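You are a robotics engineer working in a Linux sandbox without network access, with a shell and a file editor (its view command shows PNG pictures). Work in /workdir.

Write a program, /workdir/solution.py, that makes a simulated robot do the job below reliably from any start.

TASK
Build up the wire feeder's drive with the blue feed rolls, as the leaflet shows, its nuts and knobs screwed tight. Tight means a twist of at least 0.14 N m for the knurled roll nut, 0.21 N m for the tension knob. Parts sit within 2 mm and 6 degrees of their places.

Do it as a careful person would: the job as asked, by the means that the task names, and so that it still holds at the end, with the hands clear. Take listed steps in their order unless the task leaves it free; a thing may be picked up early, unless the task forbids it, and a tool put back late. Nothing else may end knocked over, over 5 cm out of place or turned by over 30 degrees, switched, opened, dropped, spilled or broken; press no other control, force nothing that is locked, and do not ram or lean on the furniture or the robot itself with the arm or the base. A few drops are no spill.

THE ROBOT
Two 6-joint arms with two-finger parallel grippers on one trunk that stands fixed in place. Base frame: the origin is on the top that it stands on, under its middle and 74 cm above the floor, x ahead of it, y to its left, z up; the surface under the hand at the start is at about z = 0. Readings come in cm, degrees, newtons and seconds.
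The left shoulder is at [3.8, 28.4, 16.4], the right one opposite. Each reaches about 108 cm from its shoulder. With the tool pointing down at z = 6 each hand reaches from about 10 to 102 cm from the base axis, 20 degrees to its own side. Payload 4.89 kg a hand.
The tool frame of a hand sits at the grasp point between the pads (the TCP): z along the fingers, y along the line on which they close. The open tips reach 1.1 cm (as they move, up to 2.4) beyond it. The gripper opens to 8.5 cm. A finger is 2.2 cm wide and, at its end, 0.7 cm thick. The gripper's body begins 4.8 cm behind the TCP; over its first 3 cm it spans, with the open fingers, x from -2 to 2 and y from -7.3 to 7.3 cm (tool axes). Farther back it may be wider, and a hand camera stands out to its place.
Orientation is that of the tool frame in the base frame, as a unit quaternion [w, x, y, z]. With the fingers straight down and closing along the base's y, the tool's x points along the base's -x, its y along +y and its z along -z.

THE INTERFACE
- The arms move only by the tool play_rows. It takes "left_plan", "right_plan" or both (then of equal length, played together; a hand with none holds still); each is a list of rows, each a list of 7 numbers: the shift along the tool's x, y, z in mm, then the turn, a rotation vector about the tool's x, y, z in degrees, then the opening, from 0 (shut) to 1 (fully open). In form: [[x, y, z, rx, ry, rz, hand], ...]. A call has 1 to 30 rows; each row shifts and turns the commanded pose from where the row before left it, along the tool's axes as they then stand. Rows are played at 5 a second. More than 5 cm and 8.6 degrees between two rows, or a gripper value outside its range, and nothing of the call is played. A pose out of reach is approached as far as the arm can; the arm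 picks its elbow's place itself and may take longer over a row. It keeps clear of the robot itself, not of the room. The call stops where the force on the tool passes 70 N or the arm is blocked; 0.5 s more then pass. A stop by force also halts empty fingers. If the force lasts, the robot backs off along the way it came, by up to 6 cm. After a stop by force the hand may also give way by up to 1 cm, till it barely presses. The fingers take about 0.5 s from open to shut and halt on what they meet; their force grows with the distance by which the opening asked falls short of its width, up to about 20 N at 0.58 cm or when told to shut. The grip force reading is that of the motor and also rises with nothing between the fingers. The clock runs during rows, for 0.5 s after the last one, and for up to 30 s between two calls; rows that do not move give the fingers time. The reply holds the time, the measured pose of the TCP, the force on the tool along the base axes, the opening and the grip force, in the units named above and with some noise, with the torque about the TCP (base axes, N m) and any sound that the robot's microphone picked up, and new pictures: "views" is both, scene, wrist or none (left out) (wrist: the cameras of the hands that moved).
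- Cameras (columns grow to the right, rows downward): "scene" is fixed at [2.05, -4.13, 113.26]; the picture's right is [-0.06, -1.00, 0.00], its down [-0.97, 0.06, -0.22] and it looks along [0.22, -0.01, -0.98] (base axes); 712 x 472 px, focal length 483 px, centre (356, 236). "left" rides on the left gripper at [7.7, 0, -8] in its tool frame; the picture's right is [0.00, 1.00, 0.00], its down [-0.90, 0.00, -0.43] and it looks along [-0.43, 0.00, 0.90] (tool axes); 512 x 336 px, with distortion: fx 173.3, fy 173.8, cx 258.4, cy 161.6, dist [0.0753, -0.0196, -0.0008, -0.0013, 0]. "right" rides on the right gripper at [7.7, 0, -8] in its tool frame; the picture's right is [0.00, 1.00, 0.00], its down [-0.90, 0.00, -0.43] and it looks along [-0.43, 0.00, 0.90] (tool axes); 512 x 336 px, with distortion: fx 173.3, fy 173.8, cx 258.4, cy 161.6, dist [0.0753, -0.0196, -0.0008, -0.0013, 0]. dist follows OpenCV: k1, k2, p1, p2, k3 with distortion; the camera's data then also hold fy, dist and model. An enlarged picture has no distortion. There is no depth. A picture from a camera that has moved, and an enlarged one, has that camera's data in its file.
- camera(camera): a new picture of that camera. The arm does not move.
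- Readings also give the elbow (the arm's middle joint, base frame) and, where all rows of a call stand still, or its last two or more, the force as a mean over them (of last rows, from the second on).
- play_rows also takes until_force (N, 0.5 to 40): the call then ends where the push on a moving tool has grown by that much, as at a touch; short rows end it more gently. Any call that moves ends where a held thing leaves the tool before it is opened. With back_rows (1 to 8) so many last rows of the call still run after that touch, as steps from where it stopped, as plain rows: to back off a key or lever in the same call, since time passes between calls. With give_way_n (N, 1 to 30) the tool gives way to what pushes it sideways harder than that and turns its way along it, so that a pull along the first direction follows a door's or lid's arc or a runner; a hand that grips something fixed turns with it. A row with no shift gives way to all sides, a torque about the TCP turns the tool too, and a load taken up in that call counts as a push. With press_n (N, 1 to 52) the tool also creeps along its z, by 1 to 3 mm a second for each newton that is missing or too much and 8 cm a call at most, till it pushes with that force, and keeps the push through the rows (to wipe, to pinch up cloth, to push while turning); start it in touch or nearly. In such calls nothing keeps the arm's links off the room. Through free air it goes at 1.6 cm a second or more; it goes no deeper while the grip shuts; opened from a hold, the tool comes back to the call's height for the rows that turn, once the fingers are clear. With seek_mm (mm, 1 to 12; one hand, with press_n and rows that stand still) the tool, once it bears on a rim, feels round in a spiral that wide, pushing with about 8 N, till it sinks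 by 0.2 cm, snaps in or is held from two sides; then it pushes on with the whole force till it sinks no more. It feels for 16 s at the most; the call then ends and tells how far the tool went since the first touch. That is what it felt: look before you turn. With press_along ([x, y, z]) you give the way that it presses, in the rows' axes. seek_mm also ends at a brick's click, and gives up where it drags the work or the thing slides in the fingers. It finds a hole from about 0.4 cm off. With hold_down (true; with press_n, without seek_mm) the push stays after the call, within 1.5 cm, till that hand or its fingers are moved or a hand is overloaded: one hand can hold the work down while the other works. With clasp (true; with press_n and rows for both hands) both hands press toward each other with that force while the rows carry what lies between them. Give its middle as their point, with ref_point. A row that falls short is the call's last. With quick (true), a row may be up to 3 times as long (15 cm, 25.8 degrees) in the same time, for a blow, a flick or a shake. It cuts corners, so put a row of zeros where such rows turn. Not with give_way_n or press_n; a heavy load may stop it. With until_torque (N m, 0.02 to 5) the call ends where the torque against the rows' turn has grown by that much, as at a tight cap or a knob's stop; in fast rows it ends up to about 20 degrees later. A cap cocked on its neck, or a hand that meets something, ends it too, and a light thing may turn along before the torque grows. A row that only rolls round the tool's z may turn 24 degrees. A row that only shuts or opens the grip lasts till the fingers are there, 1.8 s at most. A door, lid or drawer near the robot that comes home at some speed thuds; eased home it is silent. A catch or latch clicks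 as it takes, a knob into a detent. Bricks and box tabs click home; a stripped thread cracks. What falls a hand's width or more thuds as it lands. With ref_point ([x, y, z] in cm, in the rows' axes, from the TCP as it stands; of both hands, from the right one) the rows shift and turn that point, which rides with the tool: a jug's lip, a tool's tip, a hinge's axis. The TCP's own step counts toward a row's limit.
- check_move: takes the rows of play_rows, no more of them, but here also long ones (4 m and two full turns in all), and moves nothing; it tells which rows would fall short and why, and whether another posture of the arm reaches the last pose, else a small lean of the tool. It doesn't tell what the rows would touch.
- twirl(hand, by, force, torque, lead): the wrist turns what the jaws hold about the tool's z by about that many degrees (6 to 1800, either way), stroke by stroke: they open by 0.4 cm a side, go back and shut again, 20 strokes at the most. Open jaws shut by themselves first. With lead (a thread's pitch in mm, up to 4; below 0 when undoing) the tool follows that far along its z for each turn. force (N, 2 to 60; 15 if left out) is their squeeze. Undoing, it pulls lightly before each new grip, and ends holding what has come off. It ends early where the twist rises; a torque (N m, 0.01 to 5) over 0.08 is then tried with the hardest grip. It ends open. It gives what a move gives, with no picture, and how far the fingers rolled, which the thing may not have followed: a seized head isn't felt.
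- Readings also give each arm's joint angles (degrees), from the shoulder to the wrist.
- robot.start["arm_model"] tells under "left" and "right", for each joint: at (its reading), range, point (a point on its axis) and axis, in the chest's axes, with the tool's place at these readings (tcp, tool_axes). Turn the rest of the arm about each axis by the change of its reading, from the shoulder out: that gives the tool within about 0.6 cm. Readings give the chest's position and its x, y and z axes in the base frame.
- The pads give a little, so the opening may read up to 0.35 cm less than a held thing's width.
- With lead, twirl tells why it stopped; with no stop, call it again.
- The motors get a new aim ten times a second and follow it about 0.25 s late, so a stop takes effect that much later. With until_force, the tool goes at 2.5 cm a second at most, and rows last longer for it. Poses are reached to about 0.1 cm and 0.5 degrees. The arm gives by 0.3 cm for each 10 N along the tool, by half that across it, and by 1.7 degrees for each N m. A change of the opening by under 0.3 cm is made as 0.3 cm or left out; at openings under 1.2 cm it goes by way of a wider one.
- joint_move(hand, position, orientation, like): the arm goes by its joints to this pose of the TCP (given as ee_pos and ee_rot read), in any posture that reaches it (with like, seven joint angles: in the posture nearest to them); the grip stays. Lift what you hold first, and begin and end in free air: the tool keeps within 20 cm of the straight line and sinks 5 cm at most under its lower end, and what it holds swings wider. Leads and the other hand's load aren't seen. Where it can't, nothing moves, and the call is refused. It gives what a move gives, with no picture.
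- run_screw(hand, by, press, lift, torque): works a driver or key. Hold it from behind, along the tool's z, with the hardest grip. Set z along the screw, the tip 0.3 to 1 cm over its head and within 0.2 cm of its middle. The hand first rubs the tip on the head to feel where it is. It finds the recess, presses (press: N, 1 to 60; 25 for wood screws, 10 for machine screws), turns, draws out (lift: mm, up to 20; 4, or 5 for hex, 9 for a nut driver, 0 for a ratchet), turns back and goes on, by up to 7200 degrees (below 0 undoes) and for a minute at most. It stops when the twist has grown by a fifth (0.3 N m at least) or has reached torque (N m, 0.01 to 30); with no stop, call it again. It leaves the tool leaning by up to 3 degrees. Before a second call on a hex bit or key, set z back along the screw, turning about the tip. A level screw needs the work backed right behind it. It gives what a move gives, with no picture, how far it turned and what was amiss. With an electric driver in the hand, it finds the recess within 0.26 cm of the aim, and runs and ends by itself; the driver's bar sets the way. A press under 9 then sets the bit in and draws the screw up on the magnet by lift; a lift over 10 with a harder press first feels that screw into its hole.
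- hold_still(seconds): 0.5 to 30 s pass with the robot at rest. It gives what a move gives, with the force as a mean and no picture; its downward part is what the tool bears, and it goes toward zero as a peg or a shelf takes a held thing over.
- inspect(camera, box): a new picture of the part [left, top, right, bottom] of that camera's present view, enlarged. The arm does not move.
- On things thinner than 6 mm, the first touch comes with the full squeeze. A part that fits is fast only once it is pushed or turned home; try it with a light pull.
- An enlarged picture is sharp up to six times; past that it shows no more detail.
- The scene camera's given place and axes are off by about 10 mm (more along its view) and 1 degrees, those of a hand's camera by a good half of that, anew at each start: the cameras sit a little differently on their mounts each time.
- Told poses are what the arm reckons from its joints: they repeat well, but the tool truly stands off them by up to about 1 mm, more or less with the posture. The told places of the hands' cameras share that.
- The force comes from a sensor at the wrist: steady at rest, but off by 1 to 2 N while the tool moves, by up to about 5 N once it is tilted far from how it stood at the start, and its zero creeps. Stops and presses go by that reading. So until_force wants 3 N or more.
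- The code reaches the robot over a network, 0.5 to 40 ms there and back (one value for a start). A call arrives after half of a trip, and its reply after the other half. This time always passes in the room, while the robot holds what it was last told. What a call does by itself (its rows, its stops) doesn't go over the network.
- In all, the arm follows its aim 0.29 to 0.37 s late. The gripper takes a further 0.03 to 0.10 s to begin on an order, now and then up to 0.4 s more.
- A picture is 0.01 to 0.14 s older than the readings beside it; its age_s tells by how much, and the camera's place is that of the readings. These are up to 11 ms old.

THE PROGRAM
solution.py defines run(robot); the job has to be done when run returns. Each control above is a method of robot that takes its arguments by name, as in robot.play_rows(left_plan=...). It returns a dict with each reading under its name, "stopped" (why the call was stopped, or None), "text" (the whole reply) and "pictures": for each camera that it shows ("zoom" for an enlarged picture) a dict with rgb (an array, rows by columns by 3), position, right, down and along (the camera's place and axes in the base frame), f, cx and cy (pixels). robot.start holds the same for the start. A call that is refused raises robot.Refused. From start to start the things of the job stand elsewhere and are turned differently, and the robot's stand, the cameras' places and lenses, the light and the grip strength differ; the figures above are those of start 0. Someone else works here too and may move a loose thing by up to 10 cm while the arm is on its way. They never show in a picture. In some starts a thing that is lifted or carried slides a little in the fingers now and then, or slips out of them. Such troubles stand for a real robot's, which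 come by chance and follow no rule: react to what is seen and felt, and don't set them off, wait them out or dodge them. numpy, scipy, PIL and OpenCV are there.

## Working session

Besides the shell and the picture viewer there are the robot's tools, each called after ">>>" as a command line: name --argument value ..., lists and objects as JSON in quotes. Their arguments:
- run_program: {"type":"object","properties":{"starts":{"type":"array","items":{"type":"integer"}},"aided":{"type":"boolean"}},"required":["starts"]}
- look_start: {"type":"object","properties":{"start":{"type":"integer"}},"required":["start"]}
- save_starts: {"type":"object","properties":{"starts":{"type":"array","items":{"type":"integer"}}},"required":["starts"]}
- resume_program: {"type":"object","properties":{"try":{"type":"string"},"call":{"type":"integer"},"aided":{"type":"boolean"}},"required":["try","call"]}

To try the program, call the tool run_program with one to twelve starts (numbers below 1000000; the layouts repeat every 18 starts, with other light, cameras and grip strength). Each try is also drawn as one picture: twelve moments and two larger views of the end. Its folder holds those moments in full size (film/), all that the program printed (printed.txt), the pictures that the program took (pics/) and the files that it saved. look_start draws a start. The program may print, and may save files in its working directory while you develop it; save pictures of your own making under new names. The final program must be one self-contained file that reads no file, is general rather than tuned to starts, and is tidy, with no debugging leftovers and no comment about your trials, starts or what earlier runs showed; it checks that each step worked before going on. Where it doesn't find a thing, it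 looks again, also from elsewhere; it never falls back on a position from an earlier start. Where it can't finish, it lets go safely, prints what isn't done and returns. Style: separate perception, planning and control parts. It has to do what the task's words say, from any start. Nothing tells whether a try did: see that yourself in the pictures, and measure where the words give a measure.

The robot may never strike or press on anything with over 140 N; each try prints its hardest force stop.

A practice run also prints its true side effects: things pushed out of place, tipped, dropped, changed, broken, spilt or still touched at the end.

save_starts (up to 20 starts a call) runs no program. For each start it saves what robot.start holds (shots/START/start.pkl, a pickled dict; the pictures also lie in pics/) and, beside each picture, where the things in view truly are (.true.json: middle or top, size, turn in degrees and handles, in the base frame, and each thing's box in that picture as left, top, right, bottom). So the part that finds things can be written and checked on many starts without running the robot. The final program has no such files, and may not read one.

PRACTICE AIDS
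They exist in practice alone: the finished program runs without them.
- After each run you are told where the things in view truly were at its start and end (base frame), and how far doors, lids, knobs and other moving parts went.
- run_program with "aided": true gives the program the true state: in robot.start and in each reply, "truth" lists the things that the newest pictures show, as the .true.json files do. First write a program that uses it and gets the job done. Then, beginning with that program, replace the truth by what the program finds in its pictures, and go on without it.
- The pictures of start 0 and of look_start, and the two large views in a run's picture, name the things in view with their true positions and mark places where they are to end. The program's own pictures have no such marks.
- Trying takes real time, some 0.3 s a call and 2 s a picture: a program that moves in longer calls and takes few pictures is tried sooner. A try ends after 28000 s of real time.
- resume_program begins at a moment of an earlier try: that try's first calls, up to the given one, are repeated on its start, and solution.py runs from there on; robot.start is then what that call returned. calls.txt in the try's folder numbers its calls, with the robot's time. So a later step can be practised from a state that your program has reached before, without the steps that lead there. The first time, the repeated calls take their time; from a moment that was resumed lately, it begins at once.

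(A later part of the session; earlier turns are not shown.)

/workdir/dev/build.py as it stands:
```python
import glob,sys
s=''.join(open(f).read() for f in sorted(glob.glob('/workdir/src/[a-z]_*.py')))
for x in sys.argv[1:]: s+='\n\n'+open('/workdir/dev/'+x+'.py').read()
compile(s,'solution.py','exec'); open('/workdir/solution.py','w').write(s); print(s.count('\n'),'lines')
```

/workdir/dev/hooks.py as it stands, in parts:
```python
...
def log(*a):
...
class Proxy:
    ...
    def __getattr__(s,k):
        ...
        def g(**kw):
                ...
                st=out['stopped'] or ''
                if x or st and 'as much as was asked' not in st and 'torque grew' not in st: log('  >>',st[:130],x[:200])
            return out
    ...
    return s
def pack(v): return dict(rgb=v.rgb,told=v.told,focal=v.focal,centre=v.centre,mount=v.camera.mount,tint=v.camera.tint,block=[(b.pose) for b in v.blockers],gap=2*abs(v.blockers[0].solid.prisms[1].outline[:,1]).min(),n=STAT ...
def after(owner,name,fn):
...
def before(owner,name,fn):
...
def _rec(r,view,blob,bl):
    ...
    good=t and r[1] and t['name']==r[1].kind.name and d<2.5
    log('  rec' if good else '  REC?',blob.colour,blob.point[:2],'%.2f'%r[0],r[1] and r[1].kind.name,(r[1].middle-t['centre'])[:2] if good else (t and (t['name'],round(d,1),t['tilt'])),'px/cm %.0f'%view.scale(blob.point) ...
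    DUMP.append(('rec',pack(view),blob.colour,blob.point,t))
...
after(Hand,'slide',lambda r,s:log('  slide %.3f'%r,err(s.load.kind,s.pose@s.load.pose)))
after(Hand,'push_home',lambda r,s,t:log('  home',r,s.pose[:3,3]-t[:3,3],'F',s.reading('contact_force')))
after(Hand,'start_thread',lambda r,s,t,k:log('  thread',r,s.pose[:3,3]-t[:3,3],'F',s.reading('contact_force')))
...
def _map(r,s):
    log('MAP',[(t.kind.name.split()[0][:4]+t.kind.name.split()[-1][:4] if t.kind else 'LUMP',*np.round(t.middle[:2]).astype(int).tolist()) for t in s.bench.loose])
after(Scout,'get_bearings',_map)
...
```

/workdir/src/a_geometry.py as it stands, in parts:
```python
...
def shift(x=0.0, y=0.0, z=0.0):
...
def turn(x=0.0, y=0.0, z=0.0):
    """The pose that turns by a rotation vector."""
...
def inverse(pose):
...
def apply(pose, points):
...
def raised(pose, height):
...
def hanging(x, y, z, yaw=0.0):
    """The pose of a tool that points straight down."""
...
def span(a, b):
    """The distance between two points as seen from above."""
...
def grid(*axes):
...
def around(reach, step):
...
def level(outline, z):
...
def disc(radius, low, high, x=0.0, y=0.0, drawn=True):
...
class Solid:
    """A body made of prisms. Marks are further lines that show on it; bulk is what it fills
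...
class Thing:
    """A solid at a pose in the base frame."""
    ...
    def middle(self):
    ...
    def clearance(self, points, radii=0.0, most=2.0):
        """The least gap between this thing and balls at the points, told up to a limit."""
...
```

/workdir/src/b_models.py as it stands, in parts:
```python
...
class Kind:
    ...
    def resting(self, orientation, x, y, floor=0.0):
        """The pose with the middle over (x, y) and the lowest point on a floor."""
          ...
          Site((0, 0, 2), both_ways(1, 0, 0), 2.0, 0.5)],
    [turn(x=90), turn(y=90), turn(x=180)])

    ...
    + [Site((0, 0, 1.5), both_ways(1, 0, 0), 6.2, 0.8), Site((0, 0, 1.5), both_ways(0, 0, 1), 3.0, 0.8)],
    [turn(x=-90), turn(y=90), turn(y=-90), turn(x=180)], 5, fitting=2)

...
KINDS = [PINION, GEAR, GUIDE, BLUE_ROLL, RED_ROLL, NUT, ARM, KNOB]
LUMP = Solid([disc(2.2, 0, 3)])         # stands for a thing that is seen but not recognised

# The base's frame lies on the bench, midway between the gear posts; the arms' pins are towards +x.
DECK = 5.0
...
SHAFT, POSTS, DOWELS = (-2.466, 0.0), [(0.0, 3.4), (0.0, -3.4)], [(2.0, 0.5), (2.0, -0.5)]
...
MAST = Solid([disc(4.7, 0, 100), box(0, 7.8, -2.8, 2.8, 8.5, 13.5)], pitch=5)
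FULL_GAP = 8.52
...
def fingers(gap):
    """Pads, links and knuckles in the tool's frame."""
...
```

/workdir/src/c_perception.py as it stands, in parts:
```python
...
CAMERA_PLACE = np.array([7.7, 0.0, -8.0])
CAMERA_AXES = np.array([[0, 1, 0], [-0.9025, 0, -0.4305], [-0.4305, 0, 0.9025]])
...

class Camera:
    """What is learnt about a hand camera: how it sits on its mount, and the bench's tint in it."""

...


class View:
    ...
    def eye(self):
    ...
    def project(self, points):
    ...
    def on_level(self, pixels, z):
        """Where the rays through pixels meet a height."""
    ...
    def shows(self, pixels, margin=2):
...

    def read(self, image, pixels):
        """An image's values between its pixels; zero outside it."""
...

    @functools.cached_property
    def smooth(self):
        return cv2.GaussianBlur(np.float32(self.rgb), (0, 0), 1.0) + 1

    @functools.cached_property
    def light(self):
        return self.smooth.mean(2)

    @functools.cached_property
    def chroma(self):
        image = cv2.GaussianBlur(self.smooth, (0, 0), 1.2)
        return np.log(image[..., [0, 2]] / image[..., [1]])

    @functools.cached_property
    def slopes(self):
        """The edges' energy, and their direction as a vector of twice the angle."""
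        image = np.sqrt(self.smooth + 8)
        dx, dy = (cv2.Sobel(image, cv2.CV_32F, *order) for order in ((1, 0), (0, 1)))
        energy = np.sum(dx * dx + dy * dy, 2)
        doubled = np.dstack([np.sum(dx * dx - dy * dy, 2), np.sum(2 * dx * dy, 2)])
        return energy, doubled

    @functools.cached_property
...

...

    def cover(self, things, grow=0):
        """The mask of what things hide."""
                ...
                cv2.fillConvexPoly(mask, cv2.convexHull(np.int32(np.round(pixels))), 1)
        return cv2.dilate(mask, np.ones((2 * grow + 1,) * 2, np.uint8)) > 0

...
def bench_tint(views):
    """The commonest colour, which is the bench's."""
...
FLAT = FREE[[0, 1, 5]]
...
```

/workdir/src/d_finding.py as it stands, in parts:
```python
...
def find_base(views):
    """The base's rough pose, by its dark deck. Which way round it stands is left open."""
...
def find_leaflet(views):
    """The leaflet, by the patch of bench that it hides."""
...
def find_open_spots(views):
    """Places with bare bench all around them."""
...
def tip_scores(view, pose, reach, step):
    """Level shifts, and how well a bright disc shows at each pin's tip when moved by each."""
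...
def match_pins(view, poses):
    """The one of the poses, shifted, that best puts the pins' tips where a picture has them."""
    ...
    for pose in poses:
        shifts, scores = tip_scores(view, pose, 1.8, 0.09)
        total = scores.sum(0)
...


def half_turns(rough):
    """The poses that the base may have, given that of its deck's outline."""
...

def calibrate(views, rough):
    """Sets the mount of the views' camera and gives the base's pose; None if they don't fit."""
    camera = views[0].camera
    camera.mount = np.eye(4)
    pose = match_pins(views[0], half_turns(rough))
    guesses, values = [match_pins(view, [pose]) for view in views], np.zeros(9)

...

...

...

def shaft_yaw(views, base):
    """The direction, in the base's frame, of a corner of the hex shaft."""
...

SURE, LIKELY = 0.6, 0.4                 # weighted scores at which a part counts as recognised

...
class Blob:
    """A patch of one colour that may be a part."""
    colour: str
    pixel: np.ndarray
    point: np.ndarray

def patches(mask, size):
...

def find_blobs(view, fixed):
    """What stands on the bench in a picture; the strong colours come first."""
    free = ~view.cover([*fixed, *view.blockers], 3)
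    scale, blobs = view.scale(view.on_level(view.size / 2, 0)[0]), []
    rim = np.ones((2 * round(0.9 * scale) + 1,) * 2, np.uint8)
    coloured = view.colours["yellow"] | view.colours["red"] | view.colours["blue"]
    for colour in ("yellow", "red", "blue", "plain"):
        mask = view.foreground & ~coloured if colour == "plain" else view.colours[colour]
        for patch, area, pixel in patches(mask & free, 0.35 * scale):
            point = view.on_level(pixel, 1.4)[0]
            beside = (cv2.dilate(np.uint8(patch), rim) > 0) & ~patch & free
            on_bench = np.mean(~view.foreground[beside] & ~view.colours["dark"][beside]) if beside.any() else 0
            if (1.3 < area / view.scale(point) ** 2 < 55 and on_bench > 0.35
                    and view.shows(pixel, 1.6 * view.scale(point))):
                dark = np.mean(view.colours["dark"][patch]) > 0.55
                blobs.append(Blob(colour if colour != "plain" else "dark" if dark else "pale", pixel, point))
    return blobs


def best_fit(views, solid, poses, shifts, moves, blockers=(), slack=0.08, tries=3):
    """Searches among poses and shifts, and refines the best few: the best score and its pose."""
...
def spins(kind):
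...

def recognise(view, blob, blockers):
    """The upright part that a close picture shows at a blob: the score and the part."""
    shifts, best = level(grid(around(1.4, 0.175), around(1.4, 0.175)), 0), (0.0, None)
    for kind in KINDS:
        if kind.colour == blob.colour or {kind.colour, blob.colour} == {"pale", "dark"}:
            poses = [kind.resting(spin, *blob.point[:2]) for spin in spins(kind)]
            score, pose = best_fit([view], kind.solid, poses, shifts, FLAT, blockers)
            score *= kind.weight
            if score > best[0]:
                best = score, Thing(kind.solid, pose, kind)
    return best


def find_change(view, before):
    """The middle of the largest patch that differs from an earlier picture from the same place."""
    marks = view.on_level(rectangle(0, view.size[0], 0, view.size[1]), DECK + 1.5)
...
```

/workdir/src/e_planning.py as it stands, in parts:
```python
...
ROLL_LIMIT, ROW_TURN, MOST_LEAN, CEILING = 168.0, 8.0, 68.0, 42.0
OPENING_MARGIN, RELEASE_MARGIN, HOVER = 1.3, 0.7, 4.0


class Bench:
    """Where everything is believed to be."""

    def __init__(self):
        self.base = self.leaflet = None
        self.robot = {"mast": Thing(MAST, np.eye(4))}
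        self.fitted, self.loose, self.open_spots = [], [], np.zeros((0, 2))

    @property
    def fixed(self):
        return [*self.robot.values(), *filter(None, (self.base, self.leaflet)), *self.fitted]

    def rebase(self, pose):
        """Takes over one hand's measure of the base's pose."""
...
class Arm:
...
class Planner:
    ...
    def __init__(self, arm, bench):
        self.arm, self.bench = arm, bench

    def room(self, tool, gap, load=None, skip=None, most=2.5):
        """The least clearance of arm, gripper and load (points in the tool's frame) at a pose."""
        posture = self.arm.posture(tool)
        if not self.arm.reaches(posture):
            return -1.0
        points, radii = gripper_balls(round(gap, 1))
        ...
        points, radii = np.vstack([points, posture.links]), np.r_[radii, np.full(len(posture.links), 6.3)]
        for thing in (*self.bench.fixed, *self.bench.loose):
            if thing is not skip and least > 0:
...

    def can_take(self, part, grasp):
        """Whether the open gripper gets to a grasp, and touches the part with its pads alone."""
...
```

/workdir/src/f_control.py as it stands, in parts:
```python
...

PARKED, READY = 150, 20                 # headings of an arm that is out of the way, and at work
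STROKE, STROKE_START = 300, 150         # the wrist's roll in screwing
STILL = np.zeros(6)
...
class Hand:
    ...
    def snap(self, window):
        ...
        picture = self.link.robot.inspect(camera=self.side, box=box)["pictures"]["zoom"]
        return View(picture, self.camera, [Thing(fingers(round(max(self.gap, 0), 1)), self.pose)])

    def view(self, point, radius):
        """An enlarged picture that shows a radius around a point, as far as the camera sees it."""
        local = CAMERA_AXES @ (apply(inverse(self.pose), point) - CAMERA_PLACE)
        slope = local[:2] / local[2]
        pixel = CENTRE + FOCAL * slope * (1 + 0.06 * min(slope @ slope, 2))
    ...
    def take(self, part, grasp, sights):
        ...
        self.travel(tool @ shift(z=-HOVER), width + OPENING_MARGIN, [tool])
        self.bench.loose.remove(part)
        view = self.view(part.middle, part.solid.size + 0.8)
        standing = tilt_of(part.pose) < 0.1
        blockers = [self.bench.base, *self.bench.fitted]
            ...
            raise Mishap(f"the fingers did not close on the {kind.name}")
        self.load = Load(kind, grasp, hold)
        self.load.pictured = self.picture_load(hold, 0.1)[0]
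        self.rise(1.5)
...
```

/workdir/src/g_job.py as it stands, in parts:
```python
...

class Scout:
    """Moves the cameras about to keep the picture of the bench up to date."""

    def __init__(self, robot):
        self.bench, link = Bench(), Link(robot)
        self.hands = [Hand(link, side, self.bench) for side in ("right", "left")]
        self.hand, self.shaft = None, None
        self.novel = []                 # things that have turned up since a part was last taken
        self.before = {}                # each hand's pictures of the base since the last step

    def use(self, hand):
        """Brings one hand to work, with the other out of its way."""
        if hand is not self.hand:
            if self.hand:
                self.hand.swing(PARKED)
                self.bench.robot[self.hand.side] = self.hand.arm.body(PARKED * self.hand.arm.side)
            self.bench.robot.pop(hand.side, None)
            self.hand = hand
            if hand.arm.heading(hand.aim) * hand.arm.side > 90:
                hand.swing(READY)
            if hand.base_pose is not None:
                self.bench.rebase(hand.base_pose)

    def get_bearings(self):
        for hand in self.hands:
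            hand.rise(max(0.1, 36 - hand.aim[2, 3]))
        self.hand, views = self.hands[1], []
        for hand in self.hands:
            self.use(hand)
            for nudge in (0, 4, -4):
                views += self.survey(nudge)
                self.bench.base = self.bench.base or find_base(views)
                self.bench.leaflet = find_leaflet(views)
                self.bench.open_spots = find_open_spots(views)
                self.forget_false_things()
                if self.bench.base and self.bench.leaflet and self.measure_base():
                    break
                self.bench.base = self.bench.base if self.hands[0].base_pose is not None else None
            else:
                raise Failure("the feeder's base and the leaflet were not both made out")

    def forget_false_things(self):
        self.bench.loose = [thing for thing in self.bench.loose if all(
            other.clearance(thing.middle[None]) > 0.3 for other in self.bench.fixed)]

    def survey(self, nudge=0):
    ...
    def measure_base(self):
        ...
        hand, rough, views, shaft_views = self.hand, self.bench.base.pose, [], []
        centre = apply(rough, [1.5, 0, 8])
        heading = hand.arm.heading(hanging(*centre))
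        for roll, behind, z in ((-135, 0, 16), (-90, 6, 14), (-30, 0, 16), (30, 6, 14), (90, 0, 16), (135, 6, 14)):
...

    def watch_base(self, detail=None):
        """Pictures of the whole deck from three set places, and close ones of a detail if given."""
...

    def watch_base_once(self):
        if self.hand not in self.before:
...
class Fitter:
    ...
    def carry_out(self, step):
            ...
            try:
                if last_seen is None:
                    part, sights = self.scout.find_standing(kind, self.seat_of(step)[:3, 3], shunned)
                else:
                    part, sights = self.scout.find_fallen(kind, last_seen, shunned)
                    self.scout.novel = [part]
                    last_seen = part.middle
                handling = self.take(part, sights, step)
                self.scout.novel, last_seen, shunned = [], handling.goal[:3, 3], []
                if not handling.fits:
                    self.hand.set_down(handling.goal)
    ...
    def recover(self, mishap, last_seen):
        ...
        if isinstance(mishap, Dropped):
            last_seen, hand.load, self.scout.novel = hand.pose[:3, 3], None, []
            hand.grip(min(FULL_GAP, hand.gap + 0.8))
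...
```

View /workdir/out/a.png

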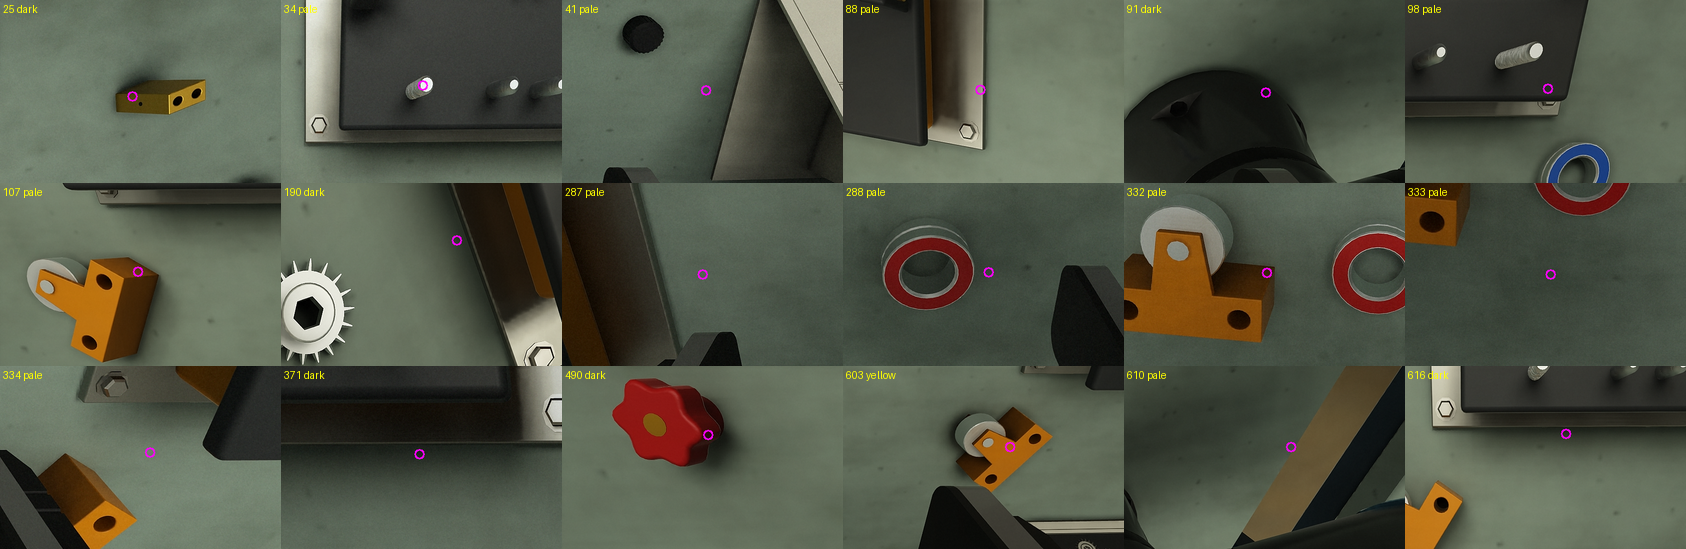

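```bash
cd /workdir; python3 - <<'EOF'
def sub(p,a,b,n=1):
    s=open(p).read(); assert s.count(a)>=1,(p,a); open(p,'w').write(s.replace(a,b) if n==0 else s.replace(a,b,n))
def between(p,a,b,new):
    s=open(p).read(); i=s.index(a); j=s.index(b,i); open(p,'w').write(s[:i]+new+s[j:])
open('dev/ed.py','w').write('''def sub(p,a,b,n=1):
    p='/workdir/src/'+p; s=open(p).read(); assert s.count(a)>=1,(p,a); open(p,'w').write(s.replace(a,b) if n==0 else s.replace(a,b,n))
def between(p,a,b,new):
    p='/workdir/src/'+p; s=open(p).read(); i=s.index(a); j=s.index(b,i) if b else len(s); open(p,'w').write(s[:i]+new+s[j:])
A,B,C,D,E,F,G='a_geometry.py b_models.py c_perception.py d_finding.py e_planning.py f_control.py g_job.py'.split()
''')
exec(open('dev/ed.py').read())
sub(B,'LUMP = Solid([disc(2.2, 0, 3)])         # stands for a thing that is seen but not recognised\n','')
sub(B,"turn(x=180)], 5, fitting=2)","turn(x=180)], 5, fitting=2, weight=0.8)")
sub(B,"[turn(x=90), turn(y=90), turn(x=180)])","[turn(x=90), turn(y=90), turn(x=180)], weight=0.9)")
between(C,'    @functools.cached_property\n    def colours','    def cover(','''    @functools.cached_property
    def colours(self):
        """Masks of the colours that tell things apart, judged against the bench nearby."""
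        tinge = self.chroma - self.camera.tint
        weight = np.float32((np.linalg.norm(tinge, axis=2) < 0.06) & (self.light > 35))[::4, ::4, None]
        spread = 0.9 * self.scale(self.on_level(self.size / 2, 0)[0])
        layers = np.dstack([tinge, self.light, np.ones_like(self.light)])[::4, ::4] * weight
        total = cv2.GaussianBlur(np.float32(layers), (0, 0), spread)
        total += 1e-3 * np.array([0, 0, np.median(self.light), 1], np.float32)
        usual = cv2.resize(total[..., :3] / total[..., 3:], tuple(map(int, self.size)))
        red, blue = np.moveaxis(tinge - usual[..., :2], 2, 0)
        ratio = self.light / usual[..., 2]
        masks = {"blue": (blue > 0.25) & (blue - red > 0.3), "red": (red > 0.5) & (blue > -0.3),
                 "yellow": (blue < -0.4) & (red > 0.1)}
        plain = ~(masks["blue"] | masks["red"] | masks["yellow"])
        masks["dark"] = plain & (ratio < 0.56)
        masks["pale"] = plain & (ratio > 0.8) & ((np.hypot(red, blue) > 0.075) | (ratio > 1.25))
        masks["bench"] = (np.hypot(red, blue) < 0.055) & (ratio > 0.56) & (ratio < 1.25)
        masks["plain"] = plain & ~masks["bench"]
        return masks

''')
between(D,'def find_blobs','def best_fit','''def find_blobs(view, fixed):
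    """What stands on the bench in a picture; the strong colours come first."""
    scale, blobs = view.scale(view.on_level(view.size / 2, 0)[0]), []
    free = ~view.cover([*fixed, *view.blockers], round(0.25 * scale))
    sharp = np.linalg.norm(view.ridges, axis=2) > 0.6
    for colour in ("yellow", "red", "blue", "plain"):
        for patch, area, pixel in patches(view.colours[colour] & free, 0.35 * scale):
            point = view.on_level(pixel, 1.4)[0]
            size = view.scale(point)
            if 1.3 < area / size ** 2 < 55 and view.shows(pixel, 1.6 * size):
                beside = grown(patch, 0.9 * size) & ~patch & free
                outline = np.sum(sharp & grown(patch, 1) & free) / math.sqrt(area)
                if view.colours["bench"][beside].sum() > 0.35 * beside.sum() and outline > 2.5:
                    dark = np.mean(view.colours["dark"][patch]) > 0.55
                    blobs.append(Blob(colour if colour != "plain" else "dark" if dark else "pale", pixel, point))
    return blobs


''')
sub(C,"        return cv2.dilate(mask, np.ones((2 * grow + 1,) * 2, np.uint8)) > 0","        return grown(mask, grow)")
sub(C,"class Camera:",'''def grown(mask, pixels):
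    return cv2.dilate(np.uint8(mask), np.ones((2 * round(pixels) + 1,) * 2, np.uint8)) > 0


class Camera:''')
sub(D,"shifts, scores = tip_scores(view, pose, 1.8, 0.09)","shifts, scores = tip_scores(view, pose, 3.6, 0.12)")
between(D,'def recognise','def find_change','''def recognise(view, blob, blockers):
    """The upright part that a close picture shows at a blob: the score and the part."""
    fits = []
    for kind in KINDS:
        if kind.colour == blob.colour or {kind.colour, blob.colour} == {"pale", "dark"}:
            reach = max(1.4, 0.65 * kind.solid.size)
            shifts = level(grid(around(reach, 0.175), around(reach, 0.175)), 0)
            poses = [kind.resting(spin, *blob.point[:2]) for spin in spins(kind)]
            score, pose = best_fit([view], kind.solid, poses, shifts, FLAT, blockers)
            part = Thing(kind.solid, pose, kind)
            fits.append((score * kind.weight * view.cover([part], 6)[view.index(blob.point)], part))
    return max(fits, key=lambda fit: fit[0])


''')
sub(C,"    def read(self, image",'''    def index(self, point):
        """The row and the column at which a point shows."""
        return tuple(np.clip(self.project(point), 0, self.size - 1).astype(int)[::-1])

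    def read(self, image''')
sub(D,"SURE, LIKELY = 0.6, 0.4 ","SURE, LIKELY = 0.62, 0.47")
sub(D,"    pixel: np.ndarray\n    point","    point")
sub(D,'else "pale", pixel, point))','else "pale", point))')
# planning
between(E,'class Bench:','    def rebase','''class Bench:
    """Where everything is believed to be."""

    def __init__(self):
        self.base = self.leaflet = None
        self.fitted, self.loose, self.open_spots = [], [], np.zeros((0, 2))
        self.mast, self.parked = Thing(MAST, np.eye(4)), {}

    def fixed(self, arm):
        """All but the loose things, for one arm at work and the other parked."""
        return [self.mast, self.parked[-arm.side], *filter(None, (self.base, self.leaflet)), *self.fitted]

''')
sub(E,"        self.arm, self.bench = arm, bench\n","""        self.arm, self.bench = arm, bench
        bench.parked[arm.side] = arm.body(PARKED * arm.side)

    @property
    def fixed(self):
        return self.bench.fixed(self.arm)
""")
sub(E,"self.bench.fixed,","self.fixed,",0); sub(E,"in self.bench.fixed\n","in self.fixed\n")
sub(F,"PARKED, READY = 150, 20                 # headings of an arm that is out of the way, and at work\n","")
sub(E,"OPENING_MARGIN, RELEASE","PARKED, READY = 150, 20                 # headings of an arm that is out of the way, and at work\nOPENING_MARGIN, RELEASE")
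sub(E,"    def can_take(",'''    def serves(self, point):
        """Whether the tool gets down to a point with its fingers upright."""
        tools = (hanging(*point[:2], max(point[2], 1) + 4, yaw) for yaw in range(0, 360, 45))
        return sum(self.room(tool, 4.0, most=1.0) > 0.3 and self.arm.reaches(self.arm.posture(raised(tool, -3)))
                   for tool in tools) > 1

    def can_take(''')
sub(F,"[Thing(fingers(round(max(self.gap, 0), 1)), self.pose)])","[Thing(fingers(round(max(self.gap, 0), 1)), self.pose),\n                                           self.arm.body(self.arm.heading(self.pose))])")
sub(F,"        self.bench.loose.remove(part)\n","")
sub(F,"        self.load = Load(kind, grasp, hold)\n","        self.bench.loose.remove(part)\n        self.load = Load(kind, grasp, hold)\n")
between(G,'class Scout:','    def watch_base(self','''class Scout:
    """Moves the cameras about to keep the picture of the bench up to date."""

    def __init__(self, robot):
        self.bench, link = Bench(), Link(robot)
        self.hands = [Hand(link, side, self.bench) for side in ("right", "left")]
        self.hand, self.shaft = self.hands[1], None
        self.leads = []                 # where something has turned up, and the kind it seems to be
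        self.before = {}                # each hand's pictures of the base since the last step

    def use(self, hand):
        """Brings one hand to work, with the other out of its way."""
        if hand is not self.hand:
            self.hand.swing(PARKED)
            self.hand = hand
            if hand.arm.heading(hand.aim) * hand.arm.side > 90:
                hand.swing(READY)
            if hand.base_pose is not None:
                self.bench.rebase(hand.base_pose)

    def get_bearings(self):
        """Finds the base and the leaflet, calibrates both cameras, and finds the parts."""
        for hand in self.hands:
            hand.rise(max(0.1, 36 - hand.aim[2, 3]))
        self.use(self.hands[0])
        for nudge in (0, 4, -4):
            views = list(self.overlook([(28, 2, 0), (44, 20, 0), (44, -2, 0), (44, -24, 0)], nudge))
            self.bench.base, self.bench.leaflet = find_base(views), find_leaflet(views)
            if self.bench.base and self.bench.leaflet and self.measure_base():
                break
        else:
            raise Failure("the feeder's base and the leaflet were not both made out")
        views += self.survey()
        self.use(self.hands[1])
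        if not any(self.measure_base(turned) for turned in (0, 15, -15)):
            raise Failure("the second camera did not make out the feeder's base")
        views += self.survey()
        self.bench.leaflet = find_leaflet(views) or self.bench.leaflet
        self.bench.open_spots = find_open_spots(views)

    def overlook(self, places, nudge):
        """Wide pictures from high places; their y and yaw count towards the hand's own side."""
        hand, side = self.hand, self.hand.arm.side
        for x, y, yaw in places:
            with contextlib.suppress(NoWay):
                hand.travel(hanging(x + nudge, side * (y + nudge), 34, side * yaw), FULL_GAP)
                view = hand.snap(WIDE)
                if hand.camera.tint is None:
                    hand.camera.tint = bench_tint([view])
                yield view

    def survey(self, nudge=0):
        """Scans the bench from above, and gives the wide pictures."""
        views = []
        for view in self.overlook([(28, -2, 0), (27, -30, 0), (22, -18, -170), (46, 2, 0), (46, 33, 0)], nudge):
            self.scan(view)
            views.append(view)
        return views

    def measure_base(self, turned=0):
        """Calibrates the present hand's camera on the base, and tells whether that worked."""
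        hand, rough, views, shaft_views = self.hand, self.bench.base.pose, [], []
        centre = apply(rough, [1.5, 0, 8])
        heading = hand.arm.heading(hanging(*centre)) + turned
        for roll, behind, z in ((-135, 0, 16), (-90, 6, 14), (-30, 0, 16), (30, 6, 14), (90, 0, 16), (135, 6, 14)):
            hand.travel(hanging(*centre[:2], z, heading + roll) @ shift(-behind), FULL_GAP)
            views.append(hand.view(centre, 8))
            if len(views) == 1:
                rough = match_pins(views[0], half_turns(rough))
            if behind and self.shaft is None:
                shaft_views.append(hand.view(apply(match_pins(views[-1], [rough]), [*SHAFT, 7.4]), 1))
        hand.base_pose = calibrate(views, rough)
        if hand.base_pose is not None:
            self.bench.rebase(hand.base_pose)
            if self.shaft is None:
                self.shaft = shaft_yaw(shaft_views, hand.base_pose)
        return hand.base_pose is not None

    def scan(self, wide, focus=None):
        """Updates the loose things from a picture. New things, and those near a focus, are
        recognised in close pictures, which are given by thing."""
        bench, fixed, sights = self.bench, self.hand.planner.fixed, {}
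        hidden = wide.cover([*fixed, *wide.blockers], 2)
        for thing in list(bench.loose):
            shown = wide.cover([thing])
            if (wide.shows(wide.project(thing.middle), 12) and hidden[shown].mean() < 0.4
                    and wide.colours["bench"][shown & ~hidden].mean() > 0.85):
                bench.loose.remove(thing)
        for blob in find_blobs(wide, fixed):
            known = next((thing for thing in bench.loose
                          if wide.cover([thing], 0.4 * wide.scale(blob.point))[wide.index(blob.point)]), None)
            if known and (known in sights or focus is None or span(blob.point, focus) > 11
                          or blob.colour != known.kind.colour and known.kind.colour not in ("pale", "dark")):
                continue
            view = self.hand.view(blob.point, 4.6 if blob.colour == "yellow" else 3.8)
            score, thing = recognise(view, blob, fixed)
            if score > LIKELY:
                bench.loose = [other for other in bench.loose if span(other.middle, thing.middle) > 2.4]
                bench.loose.append(thing)
                sights[thing] = view
            if not known and all(span(point, blob.point) > 1.5 for point, _ in self.leads):
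                self.leads.append((thing.middle, thing.kind) if score > SURE else (blob.point, None))
        return sights

    def scan_around(self, point, radius, height, eyes=()):
        self.hand.look_at(point, height, eyes)
        return self.scan(self.hand.view(point, radius), point)

    def searches(self, point):
        """Looks ever farther afield, and yields after each look."""
        eyes = []
        for radius, height in ((12, 16), (22, 26), (22, 26), (22, 22)):
            with contextlib.suppress(NoWay):
                self.scan_around(np.r_[point[:2], 1.0], radius, height, eyes[1:])
                eyes.append(apply(self.hand.pose, CAMERA_PLACE))
                yield
        for nudge in (0, 4):
            for hand in sorted(self.hands, key=lambda hand: hand is not self.hand):
                self.use(hand)
                self.survey(nudge)
                yield

    def effort(self, hand, point, shunned):
        distance = span(point, hand.arm.base)
        return (30 * (not hand.planner.serves(point)) + 8 * (distance > 80) + 200 * (distance > 100)
                + distance / 10 + 6 * (hand is not self.hand) + 45 * shunned.count(hand))

    def use_for(self, point, shunned):
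        self.use(min(self.hands, key=lambda hand: self.effort(hand, point, shunned)))

    def find(self, kind, seat, shunned):
        """Finds the handiest part of a kind; gives it and close pictures of it."""
        def cost(thing):
            return min(self.effort(hand, thing.middle, shunned) for hand in self.hands) + span(thing.middle, seat) / 3

        self.leads = []
        expected = min((thing for thing in self.bench.loose if thing.kind is kind), key=cost, default=None)
        if expected is None:
            return self.search(kind, seat, shunned)
        self.use_for(expected.middle, shunned)
        self.note_base()
        for thing, view in self.scan_around(expected.middle, 11, 13).items():
            if thing.kind is kind and span(thing.middle, expected.middle) < 3:
                return thing, [view]
        if expected in self.bench.loose:
            self.bench.loose.remove(expected)
            self.leads.append((expected.middle, None))
        return self.search(kind, expected.middle, shunned)

    def find_fallen(self, kind, point, shunned):
        """Finds a part that has fallen, or been let go, near a point."""
        self.leads = []
        self.bench.loose = [thing for thing in self.bench.loose
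                            if thing.kind is not kind or span(thing.middle, point) > 1]
        if point[2] > DECK - 0.5 and self.bench.over_deck(point, 14) and self.hand in self.before:
            views = self.watch_base()
            pixels = [find_change(*pair) for pair in zip(views, self.before[self.hand])]
            pairs = [(view, pixel) for view, pixel in zip(views, pixels) if pixel is not None]
            if len(pairs) > 1 and self.bench.over_deck(triangulate(*zip(*pairs)), 2.0):
                self.leads.append((triangulate(*zip(*pairs)), kind))
        return self.search(kind, point, shunned)

    def search(self, kind, point, shunned):
        """Follows up what turns up around a point until a part is found, however it lies."""
        tried = []
        for look, _ in enumerate(itertools.chain([None], self.searches(point))):
            self.leads.sort(key=lambda lead: span(lead[0], point) + 20 * (lead[1] is not kind))
            for place, seeming in list(self.leads):
                if (seeming is kind or look and (seeming is None or look > 3)) and all(
                        span(place, other) > 1.5 for other in tried):
                    tried.append(place)
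                    found = self.examine(kind, place, shunned)
                    if found:
                        return found
        raise Failure(f"no {kind.name} was found")

    def examine(self, kind, point, shunned):
        """Looks at a place from three sides for a part; gives it and the pictures, or None."""
        self.use_for(point, shunned)
        floor = DECK if self.bench.over_deck(point, 0.5) and point[2] > 3.5 else 0.0
        views = []
        for _ in range(3):
            with contextlib.suppress(NoWay):
                self.hand.look_at(point, 13 + floor, [view.eye for view in views])
                views.append(self.hand.view(point, kind.solid.size + 1.8))
        if views:
            score, pose = resolve(views, kind, point, floor, [self.bench.base, *self.bench.fitted])
            if score > LIKELY:
                part = Thing(kind.solid, pose, kind)
                self.bench.loose = [thing for thing in self.bench.loose
                                    if part.clearance(thing.middle[None]) > 0.4] + [part]
                return part, views
        return None

''')
sub(G,"def watch_base_once","def note_base")
between(G,'                if last_seen is None:','                if not handling.fits','''                if last_seen is None:
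                    part, sights = self.scout.find(kind, self.seat_of(step)[:3, 3], shunned)
                else:
                    part, sights = self.scout.find_fallen(kind, last_seen, shunned)
                    last_seen = part.middle
                handling = self.take(part, sights, step)
                last_seen, shunned = apply(handling.goal, kind.solid.middle), []
''')
sub(G,"last_seen, hand.load, self.scout.novel = hand.pose[:3, 3], None, []","last_seen, hand.load = hand.pose[:3, 3], None")
sub(D,'''    camera = views[0].camera
    camera.mount = np.eye(4)
    pose = match_pins(views[0], half_turns(rough))
''','''    camera = views[0].camera
''')
sub(D,"def calibrate(views, rough):","def calibrate(views, pose):")
sub(G,"        centre = apply(rough, [1.5, 0, 8])\n","        hand.camera.mount, centre = np.eye(4), apply(rough, [1.5, 0, 8])\n")
sub(F,"        local = CAMERA_AXES @ (apply(inverse(self.pose), point) - CAMERA_PLACE)\n","        local = apply(inverse(self.camera.mount), CAMERA_AXES @ (apply(inverse(self.pose), point) - CAMERA_PLACE))\n")
s=open('dev/hooks.py').read()
s=s.replace("block=[(b.pose) for b in v.blockers]","block=[v.blockers[0].pose]")
s=s.replace("if t.kind else 'LUMP'","")
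s=s.replace("                if x or st","                if STATE.get('v'): h=[k for k in kw if k.endswith('_plan')][0][:-4]; log('     ',[k for k in kw if not k.endswith('_plan')],out[h+'ee_pos'],out[h+'contact_force'],out[h+'moment'],out[h+'finger_gap'])\n                if x or st")
s=s.replace("after(Hand,'push_home'","before(Hand,'push_home',lambda s,t:STATE.update(v=1)); after(Hand,'push_home',lambda r,s,t:STATE.update(v=0))\nafter(Hand,'push_home'")
s=s.replace("""    log('  rec' if good else '  REC?',""","""    log('  rec' if good and r[0]>SURE else '  recLOW' if good else '  REC!' if r[0]>LIKELY else '  rec-',""")
open('dev/hooks.py','w').write(s)
EOF
python3 dev/build.py hooks
```

```text
2075 lines
```

>>> run_program --starts '[1,0,2,3]' --aided true

```text
start 1: the program ran to its end; ended at 1255 s after 1065 calls; force stops 0; side effects: none; picture: runs/023_start1/film.png
truly, at the start (base frame, cm): drive pinion middle [37.0, 44.5, 1.2], turned 77.0 degrees; brass wire guide middle [23.0, -16.6, 2.0], turned 103.0 degrees; blue feed roll middle [41.4, 23.1, 0.7], turned -77.0 degrees; pressure arm middle [43.2, -3.5, 1.5], turned -34.0 degrees; blue feed roll middle [14.1, -25.1, 0.7], turned 76.0 degrees; pressure arm middle [32.7, -25.0, 1.5], turned -96.0 degrees; knurled roll nut middle [20.8, 45.8, 0.9], turned 164.0 degrees; tension knob middle [44.0, 46.3, 1.3], turned 77.0 degrees; knurled roll nut middle [56.8, -12.8, 0.9], turned -73.0 degrees; tension knob middle [50.3, -30.7, 1.3], turned -103.0 degrees; feeder leaflet middle [61.5, 17.2, 13.3], turned -89.0 degrees; red feed roll middle [33.5, 37.5, 0.7], turned -90.0 degrees; red feed roll middle [33.5, -17.5, 0.7], turned -90.0 degrees
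truly, at the end (base frame, cm): drive pinion middle [26.5, 10.0, 6.2], turned 81.0 degrees; brass wire guide middle [31.0, 10.0, 7.0], turned 90.0 degrees; carrier gear middle [29.0, 6.6, 6.3], turned 17.0 degrees; blue feed roll middle [29.1, 13.4, 6.9], turned -78.0 degrees; pressure arm middle [45.0, -13.0, 1.5], turned -30.0 degrees; carrier gear middle [29.0, 13.4, 6.3], turned -169.0 degrees; blue feed roll middle [29.1, 6.6, 6.9], turned 78.0 degrees; pressure arm middle [32.7, -25.0, 1.5], turned -96.0 degrees; knurled roll nut middle [29.0, 6.6, 8.6], turned 159.0 degrees; tension knob middle [44.0, 46.3, 1.3], turned 77.0 degrees; knurled roll nut middle [29.0, 13.4, 8.6], turned -43.0 degrees; tension knob middle [50.3, -30.7, 1.3], turned -103.0 degrees; red feed roll middle [33.5, 37.5, 0.7], turned -90.0 degrees; feeder leaflet middle [61.5, 17.2, 13.3], turned -89.0 degrees
carrier gear: it has slid in the fingers
knurled roll nut: the knurled roll nut is no longer where it was
knurled roll nut: it has slid in the fingers
Stopped: the pressure arm could not be fitted. Not fitted: pressure arm, pressure arm, tension knob, tension knob.

start 0: the program ran to its end; ended at 1089 s after 974 calls; force stops 0; side effects: none; picture: runs/023_start0/film.png
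truly, at the start (base frame, cm): drive pinion middle [44.5, 15.1, 1.2], turned 15.0 degrees; brass wire guide middle [30.9, -32.5, 2.0], turned -113.0 degrees; carrier gear middle [20.3, 5.6, 1.3], turned 46.0 degrees; blue feed roll middle [52.0, 28.6, 0.7], turned 106.0 degrees; pressure arm middle [34.1, 29.8, 1.5], turned 11.0 degrees; carrier gear middle [43.7, -28.6, 1.3], turned 80.0 degrees; blue feed roll middle [29.6, -49.6, 0.7], turned -42.0 degrees; pressure arm middle [45.6, -12.0, 1.5], turned -73.0 degrees; knurled roll nut middle [25.3, 19.9, 0.9], turned -39.0 degrees; tension knob middle [16.1, 23.3, 1.3], turned 2.0 degrees; knurled roll nut middle [18.8, -4.6, 0.9], turned -111.0 degrees; tension knob middle [15.1, -18.9, 1.3], turned -85.0 degrees; feeder leaflet middle [62.2, -9.2, 13.3], turned -91.0 degrees; red feed roll middle [33.5, 17.5, 0.7], turned -90.0 degrees
truly, at the end (base frame, cm): drive pinion middle [26.6, -10.0, 6.2], turned 29.0 degrees; brass wire guide middle [31.0, -10.0, 7.0], turned -90.0 degrees; carrier gear middle [29.0, -6.6, 6.3], turned 35.0 degrees; blue feed roll middle [29.1, -6.6, 6.9], turned 100.0 degrees; pressure arm middle [34.1, 29.8, 1.5], turned 11.0 degrees; carrier gear middle [29.0, -13.4, 6.3], turned 85.0 degrees; blue feed roll middle [28.9, -13.4, 6.9], turned -44.0 degrees; pressure arm middle [45.0, 8.0, 1.5], turned -60.0 degrees; knurled roll nut middle [29.0, -13.4, 8.6], turned -28.0 degrees; tension knob middle [16.1, 23.3, 1.3], turned 2.0 degrees; knurled roll nut middle [29.0, -6.6, 8.6], turned -95.0 degrees; tension knob middle [15.1, -18.9, 1.3], turned -85.0 degrees; red feed roll middle [33.5, -37.5, 0.7], turned -90.0 degrees
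Stopped: the pressure arm could not be fitted. Not fitted: pressure arm, pressure arm, tension knob, tension knob.

start 2: the program ran to its end; ended at 260 s after 232 calls; force stops 0; side effects: none; picture: runs/023_start2/film.png
truly, at the start (base frame, cm): drive pinion middle [18.5, -10.7, 1.2], turned -44.0 degrees; brass wire guide middle [32.8, -19.4, 2.0], turned 86.0 degrees; carrier gear middle [42.1, 2.0, 1.3], turned 12.0 degrees; blue feed roll middle [34.6, 19.9, 0.7], turned 105.0 degrees; pressure arm middle [29.6, 43.9, 1.5], turned 141.0 degrees; carrier gear middle [48.8, -38.2, 1.3], turned 21.0 degrees; blue feed roll middle [12.6, -22.9, 0.7], turned -7.0 degrees; pressure arm middle [42.3, -18.5, 1.5], turned 130.0 degrees; knurled roll nut middle [20.8, 18.2, 0.9], turned -24.0 degrees; tension knob middle [58.9, 21.4, 1.3], turned 11.0 degrees; knurled roll nut middle [7.8, -15.8, 0.9], turned -26.0 degrees; tension knob middle [41.5, -35.0, 1.3], turned 88.0 degrees; feeder leaflet middle [59.8, -5.5, 13.3], turned -84.0 degrees; red feed roll middle [33.5, -27.5, 0.7], turned -90.0 degrees; red feed roll middle [33.5, 27.5, 0.7], turned -90.0 degrees
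truly, at the end (base frame, cm): drive pinion middle [15.0, -0.9, 1.2], turned -46.0 degrees; brass wire guide middle [32.8, -19.4, 2.0], turned 86.0 degrees; carrier gear middle [42.1, 2.0, 1.3], turned 12.0 degrees; blue feed roll middle [34.6, 19.9, 0.7], turned 105.0 degrees; pressure arm middle [29.6, 43.9, 1.5], turned 141.0 degrees; carrier gear middle [48.8, -38.2, 1.3], turned 21.0 degrees; blue feed roll middle [12.6, -22.9, 0.7], turned -7.0 degrees; pressure arm middle [42.3, -18.5, 1.5], turned 130.0 degrees; tension knob middle [58.9, 21.4, 1.3], turned 11.0 degrees; knurled roll nut middle [7.8, -15.8, 0.9], turned -26.0 degrees; tension knob middle [41.5, -35.0, 1.3], turned 88.0 degrees; red feed roll middle [33.5, -27.5, 0.7], turned -90.0 degrees; red feed roll middle [33.5, 27.5, 0.7], turned -90.0 degrees; feeder leaflet middle [59.8, -5.5, 13.3], turned -84.0 degrees
drive pinion: the drive pinion is no longer where it was
drive pinion: no clear path
drive pinion: no clear path
drive pinion: no clear path
drive pinion: no clear path
drive pinion: no clear path
drive pinion: no clear path
drive pinion: no clear path
drive pinion: no clear path
drive pinion: no clear path
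Stopped: the drive pinion could not be fitted. Not fitted: drive pinion, carrier gear, carrier gear, brass wire guide, blue feed roll, blue feed roll, knurled roll nut, knurled roll nut, pressure arm, pressure arm, tension knob, tension knob.

start 3: the program ran to its end; ended at 184 s after 169 calls; force stops 0; side effects: none; picture: runs/023_start3/film.png
truly, at the start (base frame, cm): drive pinion middle [45.2, -12.5, 1.2], turned 127.0 degrees; brass wire guide middle [16.3, -7.4, 2.0], turned 140.0 degrees; carrier gear middle [17.4, 6.9, 1.3], turned -51.0 degrees; blue feed roll middle [18.7, 21.0, 0.7], turned -177.0 degrees; pressure arm middle [55.7, 19.4, 1.5], turned 89.0 degrees; carrier gear middle [19.8, -41.5, 1.3], turned 57.0 degrees; blue feed roll middle [17.7, -21.0, 0.7], turned 54.0 degrees; pressure arm middle [39.5, -27.2, 1.5], turned -106.0 degrees; knurled roll nut middle [32.8, 34.5, 0.9], turned -133.0 degrees; tension knob middle [32.9, 3.8, 1.3], turned 24.0 degrees; knurled roll nut middle [44.5, -35.6, 0.9], turned 128.0 degrees; tension knob middle [42.3, -45.9, 1.3], turned 173.0 degrees; feeder leaflet middle [60.4, -13.7, 13.3], turned -93.0 degrees; red feed roll middle [33.5, -37.5, 0.7], turned -90.0 degrees; red feed roll middle [33.5, 17.5, 0.7], turned -90.0 degrees
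truly, at the end (base frame, cm): drive pinion middle [45.2, -12.5, 1.2], turned 127.0 degrees; brass wire guide middle [16.3, -7.4, 2.0], turned 140.0 degrees; carrier gear middle [17.4, 6.9, 1.3], turned -51.0 degrees; blue feed roll middle [18.7, 21.0, 0.7], turned -177.0 degrees; pressure arm middle [55.7, 19.4, 1.5], turned 89.0 degrees; blue feed roll middle [17.7, -21.0, 0.7], turned 54.0 degrees; knurled roll nut middle [32.8, 34.5, 0.9], turned -133.0 degrees; tension knob middle [32.9, 3.8, 1.3], turned 24.0 degrees; knurled roll nut middle [44.5, -35.6, 0.9], turned 128.0 degrees; tension knob middle [42.3, -45.9, 1.3], turned 173.0 degrees; red feed roll middle [33.5, 17.5, 0.7], turned -90.0 degrees
Stopped: the second camera did not make out the feeder's base. Not fitted: drive pinion, carrier gear, carrier gear, brass wire guide, blue feed roll, blue feed roll, knurled roll nut, knurled roll nut, pressure arm, pressure arm, tension knob, tension knob.
```

```bash
cd /workdir && ls && wc -l src/*.py dev/*.py && ls runs | tail -8
```

```text
dev
out
pics
runs
shots
solution.py
src
start0
   257 src/a_geometry.py
   204 src/b_models.py
   228 src/c_perception.py
   246 src/d_finding.py
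   346 src/e_planning.py
   310 src/f_control.py
   400 src/g_job.py
    38 dev/ba1.py
    45 dev/ba2.py
     4 dev/build.py
    33 dev/cat.py
    32 dev/cls.py
    37 dev/dim.py
    22 dev/dim2.py
    12 dev/e1.py
    26 dev/e2.py
    39 dev/e3.py
    23 dev/e4.py
    22 dev/e5.py
    11 dev/e6.py
    14 dev/e7.py
     5 dev/ed.py
    82 dev/hooks.py
    55 dev/lib0.py
    79 dev/lib1.py
    60 dev/lib2.py
    17 dev/mont.py
    41 dev/pv.py
    16 dev/t1.py
     9 dev/t2.py
     6 dev/t2b.py
     9 dev/t3.py
     9 dev/truth.py
  2737 total
019_start0
020_start0
021_start0
022_start1
023_start0
023_start1
023_start2
023_start3
```

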